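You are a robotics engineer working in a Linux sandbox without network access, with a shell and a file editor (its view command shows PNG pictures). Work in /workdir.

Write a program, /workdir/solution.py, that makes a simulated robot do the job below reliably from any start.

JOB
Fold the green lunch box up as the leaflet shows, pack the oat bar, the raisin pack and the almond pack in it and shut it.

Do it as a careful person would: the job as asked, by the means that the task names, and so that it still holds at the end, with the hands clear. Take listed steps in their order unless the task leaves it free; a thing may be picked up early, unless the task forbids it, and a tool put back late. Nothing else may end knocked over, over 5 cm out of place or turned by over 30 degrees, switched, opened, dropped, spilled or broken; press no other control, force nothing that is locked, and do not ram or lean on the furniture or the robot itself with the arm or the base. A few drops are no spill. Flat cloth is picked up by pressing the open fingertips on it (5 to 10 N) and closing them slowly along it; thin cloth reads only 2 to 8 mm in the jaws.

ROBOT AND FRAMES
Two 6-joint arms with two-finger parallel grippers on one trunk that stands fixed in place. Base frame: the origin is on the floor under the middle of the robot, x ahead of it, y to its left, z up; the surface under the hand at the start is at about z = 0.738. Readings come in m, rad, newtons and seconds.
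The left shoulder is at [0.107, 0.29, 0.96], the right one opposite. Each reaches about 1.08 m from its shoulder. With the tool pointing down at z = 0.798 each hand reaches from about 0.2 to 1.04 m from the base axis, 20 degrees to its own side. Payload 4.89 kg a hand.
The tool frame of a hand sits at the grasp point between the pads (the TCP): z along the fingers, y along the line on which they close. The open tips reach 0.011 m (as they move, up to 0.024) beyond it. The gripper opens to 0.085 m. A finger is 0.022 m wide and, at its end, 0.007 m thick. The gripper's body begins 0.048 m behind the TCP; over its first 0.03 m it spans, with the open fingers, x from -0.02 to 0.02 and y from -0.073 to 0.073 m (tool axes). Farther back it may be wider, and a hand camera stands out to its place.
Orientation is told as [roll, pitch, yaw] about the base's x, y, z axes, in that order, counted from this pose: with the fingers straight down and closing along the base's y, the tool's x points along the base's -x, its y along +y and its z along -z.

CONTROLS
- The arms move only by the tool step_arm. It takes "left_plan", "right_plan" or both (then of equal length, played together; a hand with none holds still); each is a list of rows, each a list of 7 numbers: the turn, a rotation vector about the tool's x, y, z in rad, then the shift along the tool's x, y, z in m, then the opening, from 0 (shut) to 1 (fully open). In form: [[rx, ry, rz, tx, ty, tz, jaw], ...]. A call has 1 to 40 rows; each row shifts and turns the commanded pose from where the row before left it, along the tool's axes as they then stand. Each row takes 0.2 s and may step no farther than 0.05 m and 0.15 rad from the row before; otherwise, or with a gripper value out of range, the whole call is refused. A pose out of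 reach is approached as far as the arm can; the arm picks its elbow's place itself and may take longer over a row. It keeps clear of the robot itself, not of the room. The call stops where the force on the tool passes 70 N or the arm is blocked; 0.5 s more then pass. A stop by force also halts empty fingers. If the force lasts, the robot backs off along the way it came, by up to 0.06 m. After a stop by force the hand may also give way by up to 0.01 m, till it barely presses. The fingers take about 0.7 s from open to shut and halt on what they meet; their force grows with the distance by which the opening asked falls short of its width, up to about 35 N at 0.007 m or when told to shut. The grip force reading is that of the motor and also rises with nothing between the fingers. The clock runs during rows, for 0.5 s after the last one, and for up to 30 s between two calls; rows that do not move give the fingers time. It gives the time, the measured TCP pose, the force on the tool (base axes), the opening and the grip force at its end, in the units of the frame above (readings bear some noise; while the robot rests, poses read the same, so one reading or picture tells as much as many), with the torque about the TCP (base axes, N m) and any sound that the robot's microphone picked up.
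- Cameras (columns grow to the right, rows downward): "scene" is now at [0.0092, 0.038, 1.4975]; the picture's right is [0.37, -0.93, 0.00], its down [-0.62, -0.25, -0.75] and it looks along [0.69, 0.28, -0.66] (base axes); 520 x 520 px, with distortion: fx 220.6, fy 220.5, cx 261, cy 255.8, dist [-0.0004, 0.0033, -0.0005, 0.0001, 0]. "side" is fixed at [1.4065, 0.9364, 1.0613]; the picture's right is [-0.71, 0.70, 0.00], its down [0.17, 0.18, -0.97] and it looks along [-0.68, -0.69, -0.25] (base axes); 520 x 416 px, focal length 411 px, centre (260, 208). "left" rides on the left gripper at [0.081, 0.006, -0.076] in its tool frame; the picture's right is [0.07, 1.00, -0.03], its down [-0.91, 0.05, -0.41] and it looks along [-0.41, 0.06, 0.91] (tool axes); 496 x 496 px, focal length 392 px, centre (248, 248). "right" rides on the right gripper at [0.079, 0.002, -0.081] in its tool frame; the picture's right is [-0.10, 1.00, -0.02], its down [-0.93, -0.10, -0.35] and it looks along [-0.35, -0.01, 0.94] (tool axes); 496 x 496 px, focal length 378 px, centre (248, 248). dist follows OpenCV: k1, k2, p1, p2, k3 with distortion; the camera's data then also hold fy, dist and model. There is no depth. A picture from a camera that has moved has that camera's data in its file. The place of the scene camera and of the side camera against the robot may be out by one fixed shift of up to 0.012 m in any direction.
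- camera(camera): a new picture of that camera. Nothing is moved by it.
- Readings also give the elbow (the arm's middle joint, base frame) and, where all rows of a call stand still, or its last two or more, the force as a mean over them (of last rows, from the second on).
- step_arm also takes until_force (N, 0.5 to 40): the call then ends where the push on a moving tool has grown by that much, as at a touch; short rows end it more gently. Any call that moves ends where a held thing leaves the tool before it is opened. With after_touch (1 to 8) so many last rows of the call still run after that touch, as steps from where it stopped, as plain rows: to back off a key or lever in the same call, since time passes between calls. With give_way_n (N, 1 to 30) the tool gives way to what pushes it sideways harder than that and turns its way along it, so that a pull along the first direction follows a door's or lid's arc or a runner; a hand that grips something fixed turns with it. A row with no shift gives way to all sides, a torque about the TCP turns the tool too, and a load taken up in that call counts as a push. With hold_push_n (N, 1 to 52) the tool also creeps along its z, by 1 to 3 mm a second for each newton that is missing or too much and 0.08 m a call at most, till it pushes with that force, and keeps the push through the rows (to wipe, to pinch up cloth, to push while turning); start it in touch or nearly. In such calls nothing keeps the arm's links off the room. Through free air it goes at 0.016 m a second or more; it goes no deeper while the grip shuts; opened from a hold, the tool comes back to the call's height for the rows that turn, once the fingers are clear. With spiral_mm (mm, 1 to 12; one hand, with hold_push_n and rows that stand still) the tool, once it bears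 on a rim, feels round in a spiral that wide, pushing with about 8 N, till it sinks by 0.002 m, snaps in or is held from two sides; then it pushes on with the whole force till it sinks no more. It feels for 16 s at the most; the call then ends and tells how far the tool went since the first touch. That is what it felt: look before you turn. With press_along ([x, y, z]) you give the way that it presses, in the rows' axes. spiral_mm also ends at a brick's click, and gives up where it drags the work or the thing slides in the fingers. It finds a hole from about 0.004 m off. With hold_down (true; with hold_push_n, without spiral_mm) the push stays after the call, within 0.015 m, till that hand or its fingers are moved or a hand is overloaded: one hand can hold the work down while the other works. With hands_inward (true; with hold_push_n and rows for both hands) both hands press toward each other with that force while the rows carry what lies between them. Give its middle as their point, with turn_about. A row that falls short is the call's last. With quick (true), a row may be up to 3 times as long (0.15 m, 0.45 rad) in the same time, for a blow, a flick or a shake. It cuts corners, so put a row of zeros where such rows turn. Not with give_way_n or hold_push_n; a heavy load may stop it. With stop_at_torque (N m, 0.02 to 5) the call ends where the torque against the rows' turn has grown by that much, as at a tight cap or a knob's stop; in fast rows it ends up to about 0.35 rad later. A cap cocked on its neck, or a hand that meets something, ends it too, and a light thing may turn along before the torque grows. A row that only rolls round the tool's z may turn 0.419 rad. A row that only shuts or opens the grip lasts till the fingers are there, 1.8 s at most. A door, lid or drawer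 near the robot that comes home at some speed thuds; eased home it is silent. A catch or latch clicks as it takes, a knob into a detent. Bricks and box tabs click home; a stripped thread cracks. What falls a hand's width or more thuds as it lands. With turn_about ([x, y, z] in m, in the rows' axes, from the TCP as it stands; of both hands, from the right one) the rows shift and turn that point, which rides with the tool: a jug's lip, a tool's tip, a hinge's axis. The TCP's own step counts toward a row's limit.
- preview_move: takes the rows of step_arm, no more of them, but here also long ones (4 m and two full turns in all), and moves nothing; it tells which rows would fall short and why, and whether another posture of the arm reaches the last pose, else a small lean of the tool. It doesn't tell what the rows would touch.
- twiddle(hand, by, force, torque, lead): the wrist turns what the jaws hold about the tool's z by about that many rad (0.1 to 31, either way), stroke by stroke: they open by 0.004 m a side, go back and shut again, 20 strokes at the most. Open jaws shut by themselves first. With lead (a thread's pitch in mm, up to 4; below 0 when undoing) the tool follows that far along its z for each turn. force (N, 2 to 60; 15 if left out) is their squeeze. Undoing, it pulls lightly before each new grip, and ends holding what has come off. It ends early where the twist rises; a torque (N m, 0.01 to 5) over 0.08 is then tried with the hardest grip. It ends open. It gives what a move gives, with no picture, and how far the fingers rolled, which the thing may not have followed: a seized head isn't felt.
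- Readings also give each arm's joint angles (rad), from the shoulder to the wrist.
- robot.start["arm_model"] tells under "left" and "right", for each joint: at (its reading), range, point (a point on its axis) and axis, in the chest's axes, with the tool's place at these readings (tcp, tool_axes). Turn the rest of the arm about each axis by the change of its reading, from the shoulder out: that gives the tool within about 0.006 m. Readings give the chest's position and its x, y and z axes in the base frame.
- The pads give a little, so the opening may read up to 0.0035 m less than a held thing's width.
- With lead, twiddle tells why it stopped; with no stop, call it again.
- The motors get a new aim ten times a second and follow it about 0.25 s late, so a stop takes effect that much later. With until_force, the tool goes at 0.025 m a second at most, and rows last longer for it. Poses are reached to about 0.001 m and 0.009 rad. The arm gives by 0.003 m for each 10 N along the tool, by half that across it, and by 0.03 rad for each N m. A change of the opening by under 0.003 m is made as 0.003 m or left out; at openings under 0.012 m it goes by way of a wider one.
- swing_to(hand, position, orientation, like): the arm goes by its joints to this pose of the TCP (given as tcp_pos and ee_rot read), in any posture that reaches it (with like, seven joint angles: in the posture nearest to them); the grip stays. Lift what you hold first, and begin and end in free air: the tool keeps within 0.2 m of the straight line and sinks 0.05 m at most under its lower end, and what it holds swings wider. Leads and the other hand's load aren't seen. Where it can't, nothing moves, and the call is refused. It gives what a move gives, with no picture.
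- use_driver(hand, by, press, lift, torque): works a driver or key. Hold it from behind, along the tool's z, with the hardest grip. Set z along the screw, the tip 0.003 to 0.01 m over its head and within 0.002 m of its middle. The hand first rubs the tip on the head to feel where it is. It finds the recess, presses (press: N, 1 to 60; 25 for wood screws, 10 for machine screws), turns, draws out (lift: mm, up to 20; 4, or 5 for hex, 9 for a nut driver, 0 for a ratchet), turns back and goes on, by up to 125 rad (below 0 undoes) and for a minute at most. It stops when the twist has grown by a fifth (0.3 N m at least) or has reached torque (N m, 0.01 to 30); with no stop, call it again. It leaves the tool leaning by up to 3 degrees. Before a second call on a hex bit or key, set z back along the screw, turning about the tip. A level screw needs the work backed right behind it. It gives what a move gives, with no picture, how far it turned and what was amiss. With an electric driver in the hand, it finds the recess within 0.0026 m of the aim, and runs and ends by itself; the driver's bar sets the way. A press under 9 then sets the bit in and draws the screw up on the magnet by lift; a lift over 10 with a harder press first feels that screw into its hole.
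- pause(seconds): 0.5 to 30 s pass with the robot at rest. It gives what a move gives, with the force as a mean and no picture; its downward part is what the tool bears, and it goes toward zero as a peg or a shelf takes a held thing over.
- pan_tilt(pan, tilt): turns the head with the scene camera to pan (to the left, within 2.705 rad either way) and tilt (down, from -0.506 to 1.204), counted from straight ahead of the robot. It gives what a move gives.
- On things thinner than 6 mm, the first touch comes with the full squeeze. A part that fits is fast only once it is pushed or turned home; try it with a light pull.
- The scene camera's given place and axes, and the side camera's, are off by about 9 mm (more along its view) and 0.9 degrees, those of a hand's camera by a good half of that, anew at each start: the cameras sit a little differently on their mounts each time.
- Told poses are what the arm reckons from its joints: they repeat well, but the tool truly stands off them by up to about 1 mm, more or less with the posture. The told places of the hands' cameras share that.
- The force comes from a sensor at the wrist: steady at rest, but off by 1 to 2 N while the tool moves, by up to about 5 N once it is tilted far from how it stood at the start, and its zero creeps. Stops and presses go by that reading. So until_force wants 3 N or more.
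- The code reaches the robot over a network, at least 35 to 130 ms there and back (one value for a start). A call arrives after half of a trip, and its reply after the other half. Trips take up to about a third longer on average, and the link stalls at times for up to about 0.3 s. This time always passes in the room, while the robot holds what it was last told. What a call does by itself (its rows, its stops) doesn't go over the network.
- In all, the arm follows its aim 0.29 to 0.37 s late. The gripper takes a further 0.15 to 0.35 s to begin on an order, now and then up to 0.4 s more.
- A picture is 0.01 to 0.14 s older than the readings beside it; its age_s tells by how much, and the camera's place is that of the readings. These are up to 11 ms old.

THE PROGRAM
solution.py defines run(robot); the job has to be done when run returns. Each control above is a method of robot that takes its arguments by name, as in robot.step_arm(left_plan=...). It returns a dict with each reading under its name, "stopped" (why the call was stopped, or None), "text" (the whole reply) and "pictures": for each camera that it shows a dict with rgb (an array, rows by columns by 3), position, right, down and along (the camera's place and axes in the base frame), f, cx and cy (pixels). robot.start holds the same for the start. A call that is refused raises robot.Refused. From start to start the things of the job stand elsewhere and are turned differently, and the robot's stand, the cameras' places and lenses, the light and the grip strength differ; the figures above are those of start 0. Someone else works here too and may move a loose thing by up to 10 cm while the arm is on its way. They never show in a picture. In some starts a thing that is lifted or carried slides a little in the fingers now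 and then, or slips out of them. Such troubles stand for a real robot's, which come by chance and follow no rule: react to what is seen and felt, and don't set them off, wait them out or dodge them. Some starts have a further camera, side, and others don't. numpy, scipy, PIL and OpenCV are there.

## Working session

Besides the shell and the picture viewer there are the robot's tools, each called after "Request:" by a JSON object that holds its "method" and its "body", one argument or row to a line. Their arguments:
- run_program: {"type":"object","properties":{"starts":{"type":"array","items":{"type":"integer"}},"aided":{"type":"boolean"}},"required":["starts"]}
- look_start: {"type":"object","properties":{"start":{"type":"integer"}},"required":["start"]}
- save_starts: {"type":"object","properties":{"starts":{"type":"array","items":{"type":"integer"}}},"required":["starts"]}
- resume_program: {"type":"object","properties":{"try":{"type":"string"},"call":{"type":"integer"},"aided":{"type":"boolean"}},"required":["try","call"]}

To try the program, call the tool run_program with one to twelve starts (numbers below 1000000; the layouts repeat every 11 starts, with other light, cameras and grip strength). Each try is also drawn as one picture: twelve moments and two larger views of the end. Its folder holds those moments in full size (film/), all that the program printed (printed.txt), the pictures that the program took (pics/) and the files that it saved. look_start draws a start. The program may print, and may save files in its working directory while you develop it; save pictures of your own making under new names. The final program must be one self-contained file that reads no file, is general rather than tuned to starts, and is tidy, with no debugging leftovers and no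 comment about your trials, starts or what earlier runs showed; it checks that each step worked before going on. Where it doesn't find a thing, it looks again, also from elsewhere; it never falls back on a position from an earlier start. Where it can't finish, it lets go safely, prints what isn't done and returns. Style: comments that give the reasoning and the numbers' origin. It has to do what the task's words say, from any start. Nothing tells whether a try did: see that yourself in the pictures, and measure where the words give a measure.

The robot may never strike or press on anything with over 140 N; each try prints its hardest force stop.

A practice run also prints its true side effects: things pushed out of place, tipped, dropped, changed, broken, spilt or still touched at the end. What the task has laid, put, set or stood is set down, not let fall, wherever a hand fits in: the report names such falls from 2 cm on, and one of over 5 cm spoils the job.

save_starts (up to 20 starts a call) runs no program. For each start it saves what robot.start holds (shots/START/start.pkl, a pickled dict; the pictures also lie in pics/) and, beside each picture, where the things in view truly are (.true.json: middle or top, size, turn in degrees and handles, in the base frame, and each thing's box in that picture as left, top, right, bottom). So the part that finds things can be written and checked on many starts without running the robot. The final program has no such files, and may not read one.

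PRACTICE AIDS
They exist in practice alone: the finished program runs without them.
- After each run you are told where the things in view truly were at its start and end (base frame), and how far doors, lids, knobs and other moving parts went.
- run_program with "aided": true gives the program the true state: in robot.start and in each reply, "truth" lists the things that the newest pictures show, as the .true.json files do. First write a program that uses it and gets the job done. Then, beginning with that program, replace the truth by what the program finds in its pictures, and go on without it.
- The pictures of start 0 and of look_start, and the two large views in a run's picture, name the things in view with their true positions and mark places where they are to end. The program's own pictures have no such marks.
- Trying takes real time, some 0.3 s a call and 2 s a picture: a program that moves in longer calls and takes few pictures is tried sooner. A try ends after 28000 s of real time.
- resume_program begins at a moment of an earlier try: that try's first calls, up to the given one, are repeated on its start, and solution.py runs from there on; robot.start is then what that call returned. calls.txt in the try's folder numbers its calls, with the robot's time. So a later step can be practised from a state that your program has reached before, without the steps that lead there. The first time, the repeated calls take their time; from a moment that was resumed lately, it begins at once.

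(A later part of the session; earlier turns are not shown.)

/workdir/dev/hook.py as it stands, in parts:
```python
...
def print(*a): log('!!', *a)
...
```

Request:
{"method": "run_program", "body": {
  "starts": [160,161,162,163,164,165,166,167,168,169,170]
}}

```text
start 160: the program ran to its end; ended at 1488 s after 571 calls; force stops 0; side effects: none; picture: runs/078_start160/film.png
truly, at the start (base frame, m): green lunch box middle [0.747, 0.312, 0.736], turned -113.0 degrees; oat bar middle [0.682, 0.021, 0.742], turned 63.0 degrees; green lunch box inside top [0.751, 0.311, 0.738], turned -113.0 degrees; raisin pack middle [1.116, 0.354, 0.742], turned -32.0 degrees; almond pack middle [0.919, 0.584, 0.743], turned -125.0 degrees; green lunch box right inner wall middle [0.678, 0.147, 0.736], turned to -0.0 degrees (shut 90.0, open 0.0); green lunch box left front ear middle [0.716, 0.446, 0.736], turned to 0.0 degrees (shut 90.0, open 0.0); green lunch box right wall top middle [0.689, 0.175, 0.736], turned to -0.0 degrees (shut 90.0, open 0.0); green lunch box front wall middle [0.672, 0.344, 0.736], turned to -0.0 degrees (shut 90.0, open 0.0); green lunch box right front ear middle [0.63, 0.241, 0.736], turned to 0.0 degrees (shut 90.0, open 0.0); green lunch box right outer wall middle [0.701, 0.203, 0.736], turned to 0.0 degrees (shut 90.0, open 0.0); green lunch box right back ear middle [0.778, 0.179, 0.736], turned to -0.0 degrees (shut 90.0, open 0.0); green lunch box left outer wall middle [0.793, 0.422, 0.736], turned to 0.0 degrees (shut 90.0, open 0.0); green lunch box left wall top middle [0.805, 0.45, 0.736], turned to -0.0 degrees (shut 90.0, open 0.0); green lunch box left inner wall middle [0.817, 0.478, 0.736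], turned to -0.0 degrees (shut 90.0, open 0.0)
truly, at the end (base frame, m): green lunch box middle [0.547, 0.015, 0.736], turned -108.0 degrees; oat bar middle [0.553, 0.028, 0.762], turned 42.0 degrees; green lunch box inside top [0.551, 0.013, 0.738], turned -108.0 degrees; raisin pack middle [0.539, -0.017, 0.745], turned -19.0 degrees; almond pack middle [0.563, 0.044, 0.746], turned 162.0 degrees; green lunch box left wall top middle [0.575, 0.098, 0.792], turned to 86.0 degrees (shut 90.0, open 0.0); green lunch box right wall top middle [0.52, -0.069, 0.791], turned to 91.2 degrees (shut 90.0, open 0.0); green lunch box left front ear middle [0.546, 0.107, 0.763], turned to 89.5 degrees (shut 90.0, open 0.0)
truly, parts that move: green lunch box right inner wall turns from 90 (shut) to 0 (open) degrees: -0 at the start, -0 to 109.8 on the way, 88 at the end; green lunch box left front ear turns from 90 (shut) to 0 (open) degrees: 0 at the start, -7.1 to 141.2 on the way, 89.5 at the end; green lunch box right wall top turns from 90 (shut) to 0 (open) degrees: -0 at the start, -0 to 98.2 on the way, 91.2 at the end; green lunch box front wall turns from 90 (shut) to 0 (open) degrees: -0 at the start, -0 to 138.1 on the way, 89.2 at the end; green lunch box right front ear turns from 90 (shut) to 0 (open) degrees: 0 at the start, -7.1 to 142.8 on the way, 89.5 at the end; green lunch box right outer wall turns from 90 (shut) to 0 (open) degrees: 0 at the start, 0 to 90.5 on the way, 89.5 at the end; green lunch box right back ear turns from 90 (shut) to 0 (open) degrees: -0 at the start, -21.7 to 140.5 on the way, 89.5 at the end; green lunch box left outer wall turns from 90 (shut) to 0 (open) degrees: 0 at the start, 0 to 90.4 on the way, 89.5 at the end

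start 161: the program ran to its end; ended at 1602 s after 608 calls; force stops 0; side effects: none; picture: runs/078_start161/film.png
truly, at the start (base frame, m): green lunch box middle [0.779, 0.307, 0.749], turned -112.0 degrees; oat bar middle [1.02, 0.472, 0.756], turned 14.0 degrees; green lunch box inside top [0.783, 0.306, 0.75], turned -112.0 degrees; raisin pack middle [0.679, -0.116, 0.754], turned -180.0 degrees; almond pack middle [1.061, 0.389, 0.755], turned -12.0 degrees; green lunch box right inner wall middle [0.712, 0.141, 0.749], turned to -0.0 degrees (shut 90.0, open 0.0); green lunch box right wall top middle [0.723, 0.169, 0.749], turned to -0.0 degrees (shut 90.0, open 0.0); green lunch box right outer wall middle [0.735, 0.197, 0.749], turned to 0.0 degrees (shut 90.0, open 0.0); green lunch box front wall middle [0.704, 0.338, 0.748], turned to -0.0 degrees (shut 90.0, open 0.0); green lunch box right front ear middle [0.663, 0.234, 0.748], turned to 0.0 degrees (shut 90.0, open 0.0); green lunch box left front ear middle [0.747, 0.44, 0.748], turned to 0.0 degrees (shut 90.0, open 0.0); green lunch box right back ear middle [0.812, 0.174, 0.749], turned to -0.0 degrees (shut 90.0, open 0.0); green lunch box right lid wing middle [0.893, 0.154, 0.748], turned to 0.0 degrees (shut 90.0, open 0.0); green lunch box left outer wall middle [0.824, 0.417, 0.749], turned to 0.0 degrees (shut 90.0, open 0.0); green lunch box left wall top middle [0.835, 0.446, 0.749], turned to -0.0 degrees (shut 90.0, open 0.0); green lunch box left inner wall middle [0.847, 0.474, 0.749], turned to -0.0 degrees (shut 90.0, open 0.0)
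truly, at the end (base frame, m): green lunch box middle [0.574, -0.035, 0.748], turned -104.0 degrees; oat bar middle [0.576, -0.044, 0.775], turned -74.0 degrees; green lunch box inside top [0.577, -0.035, 0.75], turned -104.0 degrees; raisin pack middle [0.571, -0.063, 0.757], turned 167.0 degrees; almond pack middle [0.584, 0.001, 0.758], turned -14.0 degrees; green lunch box right wall top middle [0.552, -0.12, 0.804], turned to 89.6 degrees (shut 90.0, open 0.0); green lunch box right front ear middle [0.522, -0.112, 0.775], turned to 89.5 degrees (shut 90.0, open 0.0); green lunch box right outer wall middle [0.552, -0.123, 0.776], turned to 89.5 degrees (shut 90.0, open 0.0); green lunch box right lid wing middle [0.555, -0.11, 0.782], turned to 95.1 degrees (shut 90.0, open 0.0); green lunch box right inner wall middle [0.553, -0.116, 0.777], turned to 89.6 degrees (shut 90.0, open 0.0); green lunch box right back ear middle [0.581, -0.127, 0.774], turned to 89.5 degrees (shut 90.0, open 0.0)
truly, parts that move: green lunch box right inner wall turns from 90 (shut) to 0 (open) degrees: -0 at the start, -0 to 110.1 on the way, 89.6 at the end; green lunch box right wall top turns from 90 (shut) to 0 (open) degrees: -0 at the start, -0 to 99 on the way, 89.6 at the end; green lunch box right outer wall turns from 90 (shut) to 0 (open) degrees: 0 at the start, 0 to 90.5 on the way, 89.5 at the end; green lunch box front wall turns from 90 (shut) to 0 (open) degrees: -0 at the start, -0 to 137.3 on the way, 89.1 at the end; green lunch box right front ear turns from 90 (shut) to 0 (open) degrees: 0 at the start, -5.5 to 150.6 on the way, 89.5 at the end; green lunch box left front ear turns from 90 (shut) to 0 (open) degrees: 0 at the start, -5.5 to 142.7 on the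 way, 89.5 at the end; green lunch box right back ear turns from 90 (shut) to 0 (open) degrees: -0 at the start, -20.5 to 140.2 on the way, 89.5 at the end; green lunch box right lid wing turns from 90 (shut) to 0 (open) degrees: 0 at the start, 0 to 172 on the way, 95.1 at the end

start 162: the program ran to its end; ended at 1536 s after 591 calls; force stops 0; side effects: none; picture: runs/078_start162/film.png
truly, at the start (base frame, m): green lunch box middle [0.769, 0.359, 0.732], turned -143.0 degrees; oat bar middle [0.643, 0.081, 0.738], turned 9.0 degrees; green lunch box inside top [0.771, 0.356, 0.734], turned -143.0 degrees; raisin pack middle [1.047, 0.438, 0.738], turned -19.0 degrees; almond pack middle [0.865, 0.653, 0.738], turned -110.0 degrees; green lunch box right inner wall middle [0.624, 0.252, 0.732], turned to -0.0 degrees (shut 90.0, open 0.0); green lunch box right wall top middle [0.649, 0.27, 0.732], turned to -0.0 degrees (shut 90.0, open 0.0); bagged loaf middle [0.736, -0.21, 0.894], turned -115.0 degrees; green lunch box right back ear middle [0.727, 0.229, 0.732], turned to -0.0 degrees (shut 90.0, open 0.0); green lunch box right outer wall middle [0.673, 0.289, 0.732], turned to 0.0 degrees (shut 90.0, open 0.0); green lunch box right lid wing middle [0.785, 0.17, 0.732], turned to 0.0 degrees (shut 90.0, open 0.0); green lunch box right front ear middle [0.632, 0.358, 0.732], turned to 0.0 degrees (shut 90.0, open 0.0); green lunch box front wall middle [0.72, 0.425, 0.732], turned to -0.0 degrees (shut 90.0, open 0.0); green lunch box back wall middle [0.817, 0.294, 0.732], turned to -0.0 degrees (shut 90.0, open 0.0); green lunch box left front ear middle [0.81, 0.49, 0.732], turned to 0.0 degrees (shut 90.0, open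 0.0)
truly, at the end (base frame, m): green lunch box middle [0.504, 0.118, 0.732], turned -116.0 degrees; oat bar middle [0.512, 0.126, 0.757], turned 35.0 degrees; green lunch box inside top [0.508, 0.116, 0.734], turned -116.0 degrees; raisin pack middle [0.494, 0.085, 0.741], turned -25.0 degrees; almond pack middle [0.519, 0.146, 0.741], turned 155.0 degrees; green lunch box left wall top middle [0.542, 0.197, 0.787], turned to 89.6 degrees (shut 90.0, open 0.0); green lunch box left front ear middle [0.514, 0.21, 0.759], turned to 89.5 degrees (shut 90.0, open 0.0); green lunch box left lid wing middle [0.538, 0.188, 0.765], turned to 93.6 degrees (shut 90.0, open 0.0); green lunch box left outer wall middle [0.544, 0.2, 0.76], turned to 89.5 degrees (shut 90.0, open 0.0); green lunch box left inner wall middle [0.541, 0.193, 0.76], turned to 89.7 degrees (shut 90.0, open 0.0); green lunch box lid middle [0.505, 0.117, 0.785], turned to 91.2 degrees (shut 90.0, open 0.0); green lunch box front wall middle [0.455, 0.141, 0.759], turned to 89.1 degrees (shut 90.0, open 0.0); green lunch box tuck flap middle [0.458, 0.14, 0.759], turned to 88.4 degrees (shut 90.0, open 0.0); bagged loaf middle [0.736, -0.21, 0.894], turned -115.0 degrees; green lunch box left back ear middle [0.569, 0.184, 0.758], turned to 89.5 degrees (shut 90.0, open 0.0); green lunch box right wall top middle [0.467, 0.038, 0.787], turned to 91.2 degrees (shut 90.0, open 0.0)
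truly, parts that move: green lunch box right inner wall turns from 90 (shut) to 0 (open) degrees: -0 at the start, -0 to 109.4 on the way, 88.1 at the end; green lunch box right wall top turns from 90 (shut) to 0 (open) degrees: -0 at the start, -0 to 98.5 on the way, 91.2 at the end; green lunch box right back ear turns from 90 (shut) to 0 (open) degrees: -0 at the start, -24 to 140 on the way, 89.5 at the end; green lunch box right outer wall turns from 90 (shut) to 0 (open) degrees: 0 at the start, 0 to 90.5 on the way, 89.5 at the end; green lunch box right lid wing turns from 90 (shut) to 0 (open) degrees: 0 at the start, 0 to 169.3 on the way, 93.2 at the end; green lunch box right front ear turns from 90 (shut) to 0 (open) degrees: 0 at the start, -7.6 to 143.1 on the way, 89.5 at the end; green lunch box front wall turns from 90 (shut) to 0 (open) degrees: -0 at the start, -0 to 138.4 on the way, 89.1 at the end; green lunch box back wall turns from 90 (shut) to 0 (open) degrees: -0 at the start, -0 to 146.3 on the way, 91.3 at the end

start 163: the program ran to its end; ended at 1613 s after 595 calls; force stops 0; side effects: none; picture: runs/078_start163/film.png
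truly, at the start (base frame, m): green lunch box middle [0.783, 0.165, 0.736], turned -157.0 degrees; oat bar middle [1.022, 0.145, 0.743], turned 20.0 degrees; green lunch box inside top [0.784, 0.162, 0.738], turned -157.0 degrees; raisin pack middle [0.553, 0.0, 0.742], turned 170.0 degrees; almond pack middle [1.034, 0.311, 0.743], turned -87.0 degrees; green lunch box right lid wing middle [0.753, -0.023, 0.736], turned to 0.0 degrees (shut 90.0, open 0.0); green lunch box right inner wall middle [0.617, 0.096, 0.736], turned to -0.0 degrees (shut 90.0, open 0.0); green lunch box right back ear middle [0.711, 0.049, 0.736], turned to -0.0 degrees (shut 90.0, open 0.0); green lunch box right front ear middle [0.65, 0.197, 0.736], turned to 0.0 degrees (shut 90.0, open 0.0); green lunch box right wall top middle [0.645, 0.108, 0.736], turned to -0.0 degrees (shut 90.0, open 0.0); green lunch box front wall middle [0.752, 0.24, 0.736], turned to -0.0 degrees (shut 90.0, open 0.0); green lunch box right outer wall middle [0.674, 0.12, 0.736], turned to 0.0 degrees (shut 90.0, open 0.0); green lunch box left front ear middle [0.855, 0.282, 0.736], turned to 0.0 degrees (shut 90.0, open 0.0); green lunch box lid middle [0.845, 0.016, 0.736], turned to 0.0 degrees (shut 90.0, open 0.0); green lunch box tuck flap middle [0.874, -0.054, 0.736], turned to 0.0 degrees (shut 90.0, open 0.0)
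truly, at the end (base frame, m): green lunch box middle [0.571, -0.053, 0.736], turned -109.0 degrees; oat bar middle [0.572, -0.06, 0.762], turned -79.0 degrees; green lunch box inside top [0.575, -0.054, 0.738], turned -109.0 degrees; raisin pack middle [0.566, -0.084, 0.745], turned 161.0 degrees; almond pack middle [0.585, -0.022, 0.746], turned -19.0 degrees; green lunch box right wall top middle [0.543, -0.136, 0.792], turned to 88.3 degrees (shut 90.0, open 0.0); green lunch box right outer wall middle [0.542, -0.139, 0.764], turned to 89.5 degrees (shut 90.0, open 0.0); green lunch box right front ear middle [0.514, -0.126, 0.763], turned to 89.5 degrees (shut 90.0, open 0.0); green lunch box right inner wall middle [0.544, -0.132, 0.765], turned to 91.0 degrees (shut 90.0, open 0.0); green lunch box right lid wing middle [0.546, -0.126, 0.769], turned to 95.7 degrees (shut 90.0, open 0.0); green lunch box right back ear middle [0.571, -0.145, 0.762], turned to 89.5 degrees (shut 90.0, open 0.0)
truly, parts that move: green lunch box right lid wing turns from 90 (shut) to 0 (open) degrees: 0 at the start, 0 to 172 on the way, 95.7 at the end; green lunch box right inner wall turns from 90 (shut) to 0 (open) degrees: -0 at the start, -0 to 109.3 on the way, 91 at the end; green lunch box right back ear turns from 90 (shut) to 0 (open) degrees: -0 at the start, -23 to 140.4 on the way, 89.5 at the end; green lunch box right front ear turns from 90 (shut) to 0 (open) degrees: 0 at the start, -8.5 to 141.2 on the way, 89.5 at the end; green lunch box right wall top turns from 90 (shut) to 0 (open) degrees: -0 at the start, -0 to 99 on the way, 88.3 at the end; green lunch box front wall turns from 90 (shut) to 0 (open) degrees: -0 at the start, -0 to 138.8 on the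 way, 89.2 at the end; green lunch box right outer wall turns from 90 (shut) to 0 (open) degrees: 0 at the start, 0 to 90.5 on the way, 89.5 at the end; green lunch box left front ear turns from 90 (shut) to 0 (open) degrees: 0 at the start, -8.5 to 140.8 on the way, 89.5 at the end

start 164: the program ran to its end; ended at 1611 s after 609 calls; force stops 0; side effects: none; picture: runs/078_start164/film.png
truly, at the start (base frame, m): green lunch box middle [0.734, 0.398, 0.741], turned -106.0 degrees; oat bar middle [0.905, 0.584, 0.747], turned 79.0 degrees; green lunch box inside top [0.738, 0.397, 0.742], turned -106.0 degrees; raisin pack middle [1.114, 0.498, 0.747], turned 68.0 degrees; almond pack middle [0.585, 0.069, 0.747], turned -93.0 degrees; green lunch box right inner wall middle [0.685, 0.225, 0.741], turned to -0.0 degrees (shut 90.0, open 0.0); green lunch box front wall middle [0.656, 0.42, 0.74], turned to -0.0 degrees (shut 90.0, open 0.0); green lunch box left front ear middle [0.688, 0.526, 0.74], turned to 0.0 degrees (shut 90.0, open 0.0); green lunch box right wall top middle [0.693, 0.254, 0.741], turned to -0.0 degrees (shut 90.0, open 0.0); green lunch box right front ear middle [0.627, 0.313, 0.741], turned to 0.0 degrees (shut 90.0, open 0.0); green lunch box right outer wall middle [0.702, 0.284, 0.741], turned to 0.0 degrees (shut 90.0, open 0.0); green lunch box left outer wall middle [0.767, 0.512, 0.741], turned to 0.0 degrees (shut 90.0, open 0.0); green lunch box left wall top middle [0.775, 0.541, 0.741], turned to -0.0 degrees (shut 90.0, open 0.0)
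truly, at the end (base frame, m): green lunch box middle [0.529, 0.008, 0.74], turned -82.0 degrees; oat bar middle [0.534, 0.001, 0.765], turned -52.0 degrees; green lunch box inside top [0.533, 0.008, 0.742], turned -82.0 degrees; raisin pack middle [0.533, 0.039, 0.75], turned 7.0 degrees; almond pack middle [0.541, -0.024, 0.75], turned -171.0 degrees; green lunch box left wall top middle [0.517, 0.095, 0.795], turned to 91.2 degrees (shut 90.0, open 0.0); green lunch box right wall top middle [0.542, -0.079, 0.795], turned to 90.5 degrees (shut 90.0, open 0.0); green lunch box left front ear middle [0.486, 0.09, 0.767], turned to 89.5 degrees (shut 90.0, open 0.0); green lunch box left outer wall middle [0.516, 0.098, 0.768], turned to 89.5 degrees (shut 90.0, open 0.0); green lunch box left lid wing middle [0.519, 0.085, 0.773], turned to 94.2 degrees (shut 90.0, open 0.0); green lunch box left inner wall middle [0.517, 0.091, 0.768], turned to 88.0 degrees (shut 90.0, open 0.0); green lunch box right front ear middle [0.511, -0.083, 0.767], turned to 89.5 degrees (shut 90.0, open 0.0); green lunch box left back ear middle [0.546, 0.099, 0.766], turned to 89.5 degrees (shut 90.0, open 0.0); green lunch box right outer wall middle [0.542, -0.082, 0.768], turned to 89.5 degrees (shut 90.0, open 0.0)
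truly, parts that move: green lunch box right inner wall turns from 90 (shut) to 0 (open) degrees: -0 at the start, -0 to 109.6 on the way, 88.7 at the end; green lunch box front wall turns from 90 (shut) to 0 (open) degrees: -0 at the start, -0 to 138.3 on the way, 89.1 at the end; green lunch box left front ear turns from 90 (shut) to 0 (open) degrees: 0 at the start, -7.5 to 140.9 on the way, 89.5 at the end; green lunch box right wall top turns from 90 (shut) to 0 (open) degrees: -0 at the start, -0 to 98.4 on the way, 90.5 at the end; green lunch box right front ear turns from 90 (shut) to 0 (open) degrees: 0 at the start, -7.5 to 141.8 on the way, 89.5 at the end; green lunch box right outer wall turns from 90 (shut) to 0 (open) degrees: 0 at the start, 0 to 90.4 on the way, 89.5 at the end; green lunch box left outer wall turns from 90 (shut) to 0 (open) degrees: 0 at the start, 0 to 90.5 on the way, 89.5 at the end; green lunch box left wall top turns from 90 (shut) to 0 (open) degrees: -0 at the start, -0 to 93.9 on the way, 91.2 at the end
set the almond pack aside: the fingers shut without the almond pack

start 165: the program ran to its end; ended at 1636 s after 600 calls; force stops 0; side effects: none; picture: runs/078_start165/film.png
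truly, at the start (base frame, m): green lunch box middle [0.788, 0.311, 0.739], turned -148.0 degrees; oat bar middle [1.1, 0.37, 0.746], turned -80.0 degrees; green lunch box inside top [0.79, 0.307, 0.741], turned -148.0 degrees; raisin pack middle [0.569, 0.049, 0.745], turned 63.0 degrees; almond pack middle [0.989, 0.563, 0.745], turned -96.0 degrees; green lunch box right lid wing middle [0.79, 0.12, 0.739], turned to 0.0 degrees (shut 90.0, open 0.0); green lunch box front wall middle [0.745, 0.379, 0.739], turned to -0.0 degrees (shut 90.0, open 0.0); green lunch box right back ear middle [0.737, 0.184, 0.739], turned to -0.0 degrees (shut 90.0, open 0.0); green lunch box right front ear middle [0.652, 0.32, 0.739], turned to 0.0 degrees (shut 90.0, open 0.0); green lunch box right inner wall middle [0.636, 0.215, 0.739], turned to -0.0 degrees (shut 90.0, open 0.0); green lunch box tuck flap middle [0.914, 0.109, 0.739], turned to 0.0 degrees (shut 90.0, open 0.0); green lunch box left front ear middle [0.84, 0.437, 0.739], turned to 0.0 degrees (shut 90.0, open 0.0); green lunch box right wall top middle [0.662, 0.231, 0.739], turned to -0.0 degrees (shut 90.0, open 0.0); green lunch box lid middle [0.874, 0.174, 0.739], turned to 0.0 degrees (shut 90.0, open 0.0); green lunch box right outer wall middle [0.688, 0.248, 0.739], turned to 0.0 degrees (shut 90.0, open 0.0); green lunch box back wall middle [0.832, 0.241, 0.739], turned to -0.0 degrees (shut 90.0, open 0.0)
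truly, at the end (base frame, m): green lunch box middle [0.53, -0.021, 0.739], turned -107.0 degrees; oat bar middle [0.531, -0.025, 0.764], turned -77.0 degrees; green lunch box inside top [0.534, -0.022, 0.741], turned -107.0 degrees; raisin pack middle [0.526, -0.05, 0.748], turned -18.0 degrees; almond pack middle [0.546, 0.008, 0.748], turned 162.0 degrees; green lunch box right wall top middle [0.504, -0.105, 0.794], turned to 88.7 degrees (shut 90.0, open 0.0); green lunch box right outer wall middle [0.503, -0.108, 0.767], turned to 89.5 degrees (shut 90.0, open 0.0); green lunch box right front ear middle [0.475, -0.095, 0.766], turned to 89.5 degrees (shut 90.0, open 0.0); green lunch box right lid wing middle [0.507, -0.095, 0.772], turned to 95.2 degrees (shut 90.0, open 0.0); green lunch box right inner wall middle [0.505, -0.101, 0.767], turned to 90.5 degrees (shut 90.0, open 0.0); green lunch box right back ear middle [0.532, -0.113, 0.765], turned to 89.5 degrees (shut 90.0, open 0.0); green lunch box left wall top middle [0.556, 0.063, 0.794], turned to 91.9 degrees (shut 90.0, open 0.0)
truly, parts that move: green lunch box right lid wing turns from 90 (shut) to 0 (open) degrees: 0 at the start, 0 to 172 on the way, 95.2 at the end; green lunch box front wall turns from 90 (shut) to 0 (open) degrees: -0 at the start, -0 to 138.3 on the way, 89.1 at the end; green lunch box right back ear turns from 90 (shut) to 0 (open) degrees: -0 at the start, -21.1 to 143 on the way, 89.5 at the end; green lunch box right front ear turns from 90 (shut) to 0 (open) degrees: 0 at the start, -7.5 to 139.4 on the way, 89.5 at the end; green lunch box right inner wall turns from 90 (shut) to 0 (open) degrees: -0 at the start, -0 to 109 on the way, 90.5 at the end; green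 lunch box tuck flap turns from 90 (shut) to 0 (open) degrees: 0 at the start, 0 to 115.4 on the way, 88.9 at the end; green lunch box left front ear turns from 90 (shut) to 0 (open) degrees: 0 at the start, -7.5 to 142.7 on the way, 89.5 at the end; green lunch box right wall top turns from 90 (shut) to 0 (open) degrees: -0 at the start, -0 to 98.6 on the way, 88.7 at the end

start 166: the program ran to its end; ended at 1617 s after 600 calls; force stops 0; side effects: none; picture: runs/078_start166/film.png
truly, at the start (base frame, m): green lunch box middle [0.735, 0.367, 0.738], turned -155.0 degrees; oat bar middle [0.895, 0.695, 0.744], turned 116.0 degrees; green lunch box inside top [0.737, 0.363, 0.739], turned -155.0 degrees; raisin pack middle [0.979, 0.481, 0.745], turned -92.0 degrees; almond pack middle [0.448, 0.119, 0.744], turned 104.0 degrees; green lunch box right inner wall middle [0.572, 0.292, 0.738], turned to -0.0 degrees (shut 90.0, open 0.0); green lunch box right lid wing middle [0.713, 0.178, 0.738], turned to 0.0 degrees (shut 90.0, open 0.0); green lunch box right back ear middle [0.668, 0.248, 0.738], turned to -0.0 degrees (shut 90.0, open 0.0); green lunch box right wall top middle [0.6, 0.305, 0.738], turned to -0.0 degrees (shut 90.0, open 0.0); green lunch box right outer wall middle [0.628, 0.317, 0.738], turned to 0.0 degrees (shut 90.0, open 0.0); green lunch box right front ear middle [0.601, 0.393, 0.738], turned to 0.0 degrees (shut 90.0, open 0.0); green lunch box front wall middle [0.702, 0.441, 0.738], turned to -0.0 degrees (shut 90.0, open 0.0)
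truly, at the end (base frame, m): green lunch box middle [0.516, 0.02, 0.738], turned -85.0 degrees; oat bar middle [0.522, 0.011, 0.763], turned 125.0 degrees; green lunch box inside top [0.52, 0.02, 0.739], turned -85.0 degrees; raisin pack middle [0.523, -0.011, 0.748], turned -175.0 degrees; almond pack middle [0.517, 0.053, 0.747], turned -176.0 degrees; green lunch box left wall top middle [0.509, 0.107, 0.793], turned to 91.1 degrees (shut 90.0, open 0.0); green lunch box left front ear middle [0.478, 0.104, 0.764], turned to 89.5 degrees (shut 90.0, open 0.0); green lunch box left outer wall middle [0.508, 0.11, 0.765], turned to 89.5 degrees (shut 90.0, open 0.0); green lunch box left lid wing middle [0.51, 0.097, 0.771], turned to 95.1 degrees (shut 90.0, open 0.0); green lunch box left inner wall middle [0.509, 0.103, 0.766], turned to 88.1 degrees (shut 90.0, open 0.0); green lunch box right wall top middle [0.524, -0.068, 0.793], turned to 88.4 degrees (shut 90.0, open 0.0); green lunch box left back ear middle [0.538, 0.109, 0.763], turned to 89.5 degrees (shut 90.0, open 0.0); green lunch box right front ear middle [0.494, -0.07, 0.764], turned to 89.5 degrees (shut 90.0, open 0.0)
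truly, parts that move: green lunch box right inner wall turns from 90 (shut) to 0 (open) degrees: -0 at the start, -0 to 110 on the way, 90.9 at the end; green lunch box right lid wing turns from 90 (shut) to 0 (open) degrees: 0 at the start, 0 to 172 on the way, 95.4 at the end; green lunch box right back ear turns from 90 (shut) to 0 (open) degrees: -0 at the start, -22.4 to 140.8 on the way, 89.5 at the end; green lunch box right wall top turns from 90 (shut) to 0 (open) degrees: -0 at the start, -0 to 99 on the way, 88.4 at the end; green lunch box right outer wall turns from 90 (shut) to 0 (open) degrees: 0 at the start, 0 to 90.4 on the way, 89.5 at the end; green lunch box right front ear turns from 90 (shut) to 0 (open) degrees: 0 at the start, -6.6 to 138.8 on the way, 89.5 at the end; green lunch box front wall turns from 90 (shut) to 0 (open) degrees: -0 at the start, -0 to 137.9 on the way, 89.2 at the end; green lunch box back wall turns from 90 (shut) to 0 (open) degrees: -0 at the start, -0 to 145.8 on the way, 91.2 at the end

start 167: the program ran to its end; ended at 1624 s after 605 calls; force stops 0; side effects: none; picture: runs/078_start167/film.png
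truly, at the start (base frame, m): green lunch box middle [0.748, -0.289, 0.735], turned 14.0 degrees; oat bar middle [0.508, -0.226, 0.741], turned 10.0 degrees; green lunch box inside top [0.747, -0.285, 0.736], turned 14.0 degrees; raisin pack middle [1.031, -0.336, 0.741], turned -141.0 degrees; almond pack middle [0.48, -0.329, 0.74], turned -47.0 degrees; green lunch box left lid wing middle [0.613, -0.155, 0.734], turned to 0.0 degrees (shut 90.0, open 0.0); green lunch box tuck flap middle [0.692, -0.058, 0.734], turned to 0.0 degrees (shut 90.0, open 0.0); green lunch box lid middle [0.71, -0.132, 0.734], turned to 0.0 degrees (shut 90.0, open 0.0); green lunch box left back ear middle [0.621, -0.238, 0.734], turned to 0.0 degrees (shut 90.0, open 0.0); green lunch box back wall middle [0.728, -0.21, 0.734], turned to -0.0 degrees (shut 90.0, open 0.0); green lunch box left front ear middle [0.659, -0.393, 0.735], turned to 0.0 degrees (shut 90.0, open 0.0); green lunch box right lid wing middle [0.806, -0.108, 0.734], turned to 0.0 degrees (shut 90.0, open 0.0); green lunch box left inner wall middle [0.573, -0.332, 0.735], turned to -0.0 degrees (shut 90.0, open 0.0); green lunch box left wall top middle [0.603, -0.324, 0.735], turned to -0.0 degrees (shut 90.0, open 0.0); green lunch box left outer wall middle [0.633, -0.317, 0.735], turned to 0.0 degrees (shut 90.0, open 0.0); green lunch box right back ear middle [0.837, -0.185, 0.734], turned to -0.0 degrees (shut 90.0, open 0.0)
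truly, at the end (base frame, m): green lunch box middle [0.532, -0.199, 0.734], turned -67.0 degrees; oat bar middle [0.536, -0.203, 0.76], turned -36.0 degrees; green lunch box inside top [0.536, -0.197, 0.736], turned -67.0 degrees; raisin pack middle [0.548, -0.227, 0.744], turned -156.0 degrees; almond pack middle [0.524, -0.168, 0.743], turned 23.0 degrees; green lunch box right wall top middle [0.567, -0.279, 0.789], turned to 90.7 degrees (shut 90.0, open 0.0); green lunch box right front ear middle [0.539, -0.291, 0.761], turned to 89.5 degrees (shut 90.0, open 0.0); green lunch box right lid wing middle [0.564, -0.27, 0.767], turned to 93.7 degrees (shut 90.0, open 0.0); green lunch box right outer wall middle [0.569, -0.282, 0.762], turned to 89.5 degrees (shut 90.0, open 0.0); green lunch box right inner wall middle [0.566, -0.276, 0.762], turned to 88.5 degrees (shut 90.0, open 0.0); green lunch box front wall middle [0.482, -0.22, 0.762], turned to 89.2 degrees (shut 90.0, open 0.0); green lunch box lid middle [0.533, -0.199, 0.787], turned to 91.1 degrees (shut 90.0, open 0.0); green lunch box tuck flap middle [0.485, -0.219, 0.761], turned to 88.4 degrees (shut 90.0, open 0.0); green lunch box right back ear middle [0.594, -0.267, 0.76], turned to 89.5 degrees (shut 90.0, open 0.0); green lunch box left wall top middle [0.497, -0.118, 0.789], turned to 91.3 degrees (shut 90.0, open 0.0); green lunch box back wall middle [0.581, -0.178, 0.762], turned to 91.3 degrees (shut 90.0, open 0.0)
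truly, parts that move: green lunch box left lid wing turns from 90 (shut) to 0 (open) degrees: 0 at the start, -0.3 to 168 on the way, 92.6 at the end; green lunch box tuck flap turns from 90 (shut) to 0 (open) degrees: 0 at the start, 0 to 114.1 on the way, 88.4 at the end; green lunch box lid turns from 90 (shut) to 0 (open) degrees: 0 at the start, -12 to 91.1 on the way, 91.1 at the end; green lunch box left back ear turns from 90 (shut) to 0 (open) degrees: 0 at the start, -23.8 to 139.9 on the way, 89.5 at the end; green lunch box back wall turns from 90 (shut) to 0 (open) degrees: -0 at the start, -0 to 146.2 on the way, 91.3 at the end; green lunch box left front ear turns from 90 (shut) to 0 (open) degrees: 0 at the start, -10.6 to 143.4 on the way, 89.5 at the end; green lunch box right lid wing turns from 90 (shut) to 0 (open) degrees: 0 at the start, 0 to 169.8 on the way, 93.7 at the end; green lunch box left inner wall turns from 90 (shut) to 0 (open) degrees: -0 at the start, -0 to 109.1 on the way, 88 at the end
set the almond pack aside: it slipped out of the fingers

start 168: the program ran to its end; ended at 1609 s after 610 calls; force stops 0; side effects: none; picture: runs/078_start168/film.png
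truly, at the start (base frame, m): green lunch box middle [0.76, -0.322, 0.737], turned -3.0 degrees; oat bar middle [0.578, -0.046, 0.744], turned 111.0 degrees; green lunch box inside top [0.761, -0.318, 0.739], turned -3.0 degrees; raisin pack middle [0.494, -0.141, 0.744], turned -176.0 degrees; almond pack middle [1.115, -0.377, 0.744], turned 0.0 degrees; green lunch box left front ear middle [0.646, -0.397, 0.737], turned to 0.0 degrees (shut 90.0, open 0.0); green lunch box left inner wall middle [0.581, -0.313, 0.737], turned to -0.0 degrees (shut 90.0, open 0.0); green lunch box left wall top middle [0.611, -0.315, 0.737], turned to -0.0 degrees (shut 90.0, open 0.0); green lunch box left outer wall middle [0.642, -0.316, 0.737], turned to 0.0 degrees (shut 90.0, open 0.0); green lunch box front wall middle [0.757, -0.403, 0.737], turned to -0.0 degrees (shut 90.0, open 0.0); green lunch box left back ear middle [0.653, -0.236, 0.737], turned to 0.0 degrees (shut 90.0, open 0.0); leaflet middle [0.868, 0.122, 0.868], turned 13.0 degrees; green lunch box left lid wing middle [0.669, -0.155, 0.737], turned to 0.0 degrees (shut 90.0, open 0.0); green lunch box tuck flap middle [0.772, -0.084, 0.737], turned to 0.0 degrees (shut 90.0, open 0.0); green lunch box right front ear middle [0.868, -0.407, 0.737], turned to 0.0 degrees (shut 90.0, open 0.0); green lunch box back wall middle [0.764, -0.24, 0.737], turned to -0.0 degrees (shut 90.0, open 0.0)
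truly, at the end (base frame, m): green lunch box middle [0.538, -0.212, 0.737], turned -63.0 degrees; oat bar middle [0.545, -0.223, 0.764], turned -33.0 degrees; green lunch box inside top [0.541, -0.21, 0.738], turned -63.0 degrees; raisin pack middle [0.525, -0.18, 0.747], turned -153.0 degrees; almond pack middle [0.556, -0.237, 0.747], turned 28.0 degrees; green lunch box right wall top middle [0.577, -0.29, 0.792], turned to 90.4 degrees (shut 90.0, open 0.0); green lunch box right front ear middle [0.55, -0.304, 0.764], turned to 89.5 degrees (shut 90.0, open 0.0); green lunch box front wall middle [0.489, -0.237, 0.764], turned to 89.1 degrees (shut 90.0, open 0.0); green lunch box right lid wing middle [0.573, -0.281, 0.77], turned to 95.0 degrees (shut 90.0, open 0.0); green lunch box tuck flap middle [0.492, -0.235, 0.764], turned to 88.4 degrees (shut 90.0, open 0.0); green lunch box right outer wall middle [0.579, -0.293, 0.765], turned to 89.5 degrees (shut 90.0, open 0.0); green lunch box lid middle [0.538, -0.212, 0.79], turned to 91.1 degrees (shut 90.0, open 0.0); green lunch box right inner wall middle [0.576, -0.287, 0.765], turned to 88.8 degrees (shut 90.0, open 0.0); green lunch box right back ear middle [0.604, -0.277, 0.763], turned to 89.5 degrees (shut 90.0, open 0.0); green lunch box left wall top middle [0.498, -0.134, 0.792], turned to 91.1 degrees (shut 90.0, open 0.0); green lunch box left front ear middle [0.471, -0.148, 0.764], turned to 89.5 degrees (shut 90.0, open 0.0)
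truly, parts that move: green lunch box left front ear turns from 90 (shut) to 0 (open) degrees: 0 at the start, -7.7 to 141.2 on the way, 89.5 at the end; green lunch box left inner wall turns from 90 (shut) to 0 (open) degrees: -0 at the start, -0 to 109.6 on the way, 88.1 at the end; green lunch box left wall top turns from 90 (shut) to 0 (open) degrees: -0 at the start, -0 to 98 on the way, 91.1 at the end; green lunch box left outer wall turns from 90 (shut) to 0 (open) degrees: 0 at the start, 0 to 90.5 on the way, 89.5 at the end; green lunch box front wall turns from 90 (shut) to 0 (open) degrees: -0 at the start, -0 to 138.4 on the way, 89.1 at the end; green lunch box left back ear turns from 90 (shut) to 0 (open) degrees: 0 at the start, -24.4 to 142 on the way, 89.5 at the end; green lunch box left lid wing turns from 90 (shut) to 0 (open) degrees: 0 at the start, -0.3 to 171.8 on the way, 94.6 at the end; green lunch box tuck flap turns from 90 (shut) to 0 (open) degrees: 0 at the start, 0 to 117 on the way, 88.4 at the end

start 169: the program ran to its end; ended at 1636 s after 607 calls; force stops 0; side effects: none; picture: runs/078_start169/film.png
truly, at the start (base frame, m): green lunch box middle [0.739, 0.381, 0.739], turned -141.0 degrees; oat bar middle [0.623, 0.13, 0.745], turned -39.0 degrees; green lunch box inside top [0.741, 0.378, 0.74], turned -141.0 degrees; raisin pack middle [1.096, 0.502, 0.746], turned 5.0 degrees; almond pack middle [0.843, 0.581, 0.745], turned 169.0 degrees; green lunch box right front ear middle [0.602, 0.373, 0.739], turned to 0.0 degrees (shut 90.0, open 0.0); green lunch box front wall middle [0.687, 0.444, 0.739], turned to -0.0 degrees (shut 90.0, open 0.0); green lunch box right wall top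 middle [0.623, 0.287, 0.739], turned to -0.0 degrees (shut 90.0, open 0.0); green lunch box right inner wall middle [0.6, 0.267, 0.739], turned to -0.0 degrees (shut 90.0, open 0.0); green lunch box right outer wall middle [0.647, 0.306, 0.739], turned to 0.0 degrees (shut 90.0, open 0.0); green lunch box right back ear middle [0.704, 0.249, 0.739], turned to -0.0 degrees (shut 90.0, open 0.0); green lunch box left front ear middle [0.774, 0.513, 0.739], turned to 0.0 degrees (shut 90.0, open 0.0); green lunch box right lid wing middle [0.765, 0.192, 0.739], turned to 0.0 degrees (shut 90.0, open 0.0); green lunch box back wall middle [0.79, 0.318, 0.739], turned to -0.0 degrees (shut 90.0, open 0.0)
truly, at the end (base frame, m): green lunch box middle [0.538, 0.063, 0.739], turned -121.0 degrees; oat bar middle [0.545, 0.07, 0.765], turned 28.0 degrees; green lunch box inside top [0.542, 0.061, 0.74], turned -121.0 degrees; raisin pack middle [0.52, 0.037, 0.749], turned -32.0 degrees; almond pack middle [0.559, 0.086, 0.748], turned 148.0 degrees; green lunch box left wall top middle [0.584, 0.138, 0.794], turned to 89.4 degrees (shut 90.0, open 0.0); green lunch box left front ear middle [0.558, 0.154, 0.765], turned to 89.5 degrees (shut 90.0, open 0.0); green lunch box left lid wing middle [0.579, 0.129, 0.772], turned to 94.7 degrees (shut 90.0, open 0.0); green lunch box left outer wall middle [0.586, 0.14, 0.766], turned to 89.5 degrees (shut 90.0, open 0.0); green lunch box front wall middle [0.492, 0.091, 0.766], turned to 89.1 degrees (shut 90.0, open 0.0); green lunch box left inner wall middle [0.582, 0.134, 0.767], turned to 89.9 degrees (shut 90.0, open 0.0); green lunch box tuck flap middle [0.494, 0.09, 0.765], turned to 88.6 degrees (shut 90.0, open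 0.0); green lunch box lid middle [0.538, 0.063, 0.792], turned to 91.0 degrees (shut 90.0, open 0.0)
truly, parts that move: green lunch box right front ear turns from 90 (shut) to 0 (open) degrees: 0 at the start, -7.4 to 142.5 on the way, 89.5 at the end; green lunch box front wall turns from 90 (shut) to 0 (open) degrees: -0 at the start, -0 to 138.3 on the way, 89.1 at the end; green lunch box right wall top turns from 90 (shut) to 0 (open) degrees: -0 at the start, -0 to 96.9 on the way, 91.3 at the end; green lunch box right inner wall turns from 90 (shut) to 0 (open) degrees: -0 at the start, -0 to 108.9 on the way, 87.9 at the end; green lunch box right outer wall turns from 90 (shut) to 0 (open) degrees: 0 at the start, 0 to 90.5 on the way, 89.5 at the end; green lunch box right back ear turns from 90 (shut) to 0 (open) degrees: -0 at the start, -21.6 to 141.7 on the way, 89.5 at the end; green lunch box left front ear turns from 90 (shut) to 0 (open) degrees: 0 at the start, -7.4 to 142.1 on the way, 89.5 at the end; green lunch box right lid wing turns from 90 (shut) to 0 (open) degrees: 0 at the start, 0 to 167.6 on the way, 92.4 at the end

start 170: the program ran to its end; ended at 1559 s after 589 calls; force stops 0; side effects: none; picture: runs/078_start170/film.png
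truly, at the start (base frame, m): green lunch box middle [0.795, 0.272, 0.738], turned -157.0 degrees; oat bar middle [1.002, 0.504, 0.745], turned 103.0 degrees; green lunch box inside top [0.796, 0.268, 0.74], turned -157.0 degrees; raisin pack middle [1.08, 0.343, 0.745], turned 20.0 degrees; almond pack middle [0.543, 0.075, 0.745], turned 142.0 degrees; green lunch box right front ear middle [0.661, 0.303, 0.738], turned to 0.0 degrees (shut 90.0, open 0.0); green lunch box right inner wall middle [0.629, 0.203, 0.738], turned to -0.0 degrees (shut 90.0, open 0.0); green lunch box right wall top middle [0.657, 0.215, 0.738], turned to -0.0 degrees (shut 90.0, open 0.0); green lunch box right outer wall middle [0.685, 0.227, 0.738], turned to 0.0 degrees (shut 90.0, open 0.0); green lunch box right lid wing middle [0.765, 0.084, 0.738], turned to 0.0 degrees (shut 90.0, open 0.0); green lunch box front wall middle [0.764, 0.347, 0.738], turned to -0.0 degrees (shut 90.0, open 0.0); green lunch box right back ear middle [0.723, 0.155, 0.738], turned to -0.0 degrees (shut 90.0, open 0.0)
truly, at the end (base frame, m): green lunch box middle [0.572, 0.002, 0.738], turned -114.0 degrees; oat bar middle [0.569, -0.004, 0.764], turned 96.0 degrees; green lunch box inside top [0.575, 0.001, 0.739], turned -114.0 degrees; raisin pack middle [0.563, -0.028, 0.748], turned -24.0 degrees; almond pack middle [0.589, 0.03, 0.748], turned 156.0 degrees; green lunch box right wall top middle [0.536, -0.078, 0.793], turned to 91.2 degrees (shut 90.0, open 0.0); green lunch box right outer wall middle [0.535, -0.081, 0.766], turned to 89.5 degrees (shut 90.0, open 0.0); green lunch box left wall top middle [0.607, 0.083, 0.793], turned to 86.8 degrees (shut 90.0, open 0.0)
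truly, parts that move: green lunch box right front ear turns from 90 (shut) to 0 (open) degrees: 0 at the start, -7.6 to 144.2 on the way, 89.5 at the end; green lunch box right inner wall turns from 90 (shut) to 0 (open) degrees: -0 at the start, -0 to 108.8 on the way, 88.1 at the end; green lunch box right wall top turns from 90 (shut) to 0 (open) degrees: -0 at the start, -0 to 98.4 on the way, 91.2 at the end; green lunch box right outer wall turns from 90 (shut) to 0 (open) degrees: 0 at the start, 0 to 90.6 on the way, 89.5 at the end; green lunch box right lid wing turns from 90 (shut) to 0 (open) degrees: 0 at the start, 0 to 172 on the way, 95 at the end; green lunch box front wall turns from 90 (shut) to 0 (open) degrees: -0 at the start, -0 to 138.4 on the way, 89.2 at the end; green lunch box right back ear turns from 90 (shut) to 0 (open) degrees: -0 at the start, -23.4 to 133.2 on the way, 89.5 at the end; green lunch box back wall turns from 90 (shut) to 0 (open) degrees: -0 at the start, -0 to 146.1 on the way, 91.2 at the end
```

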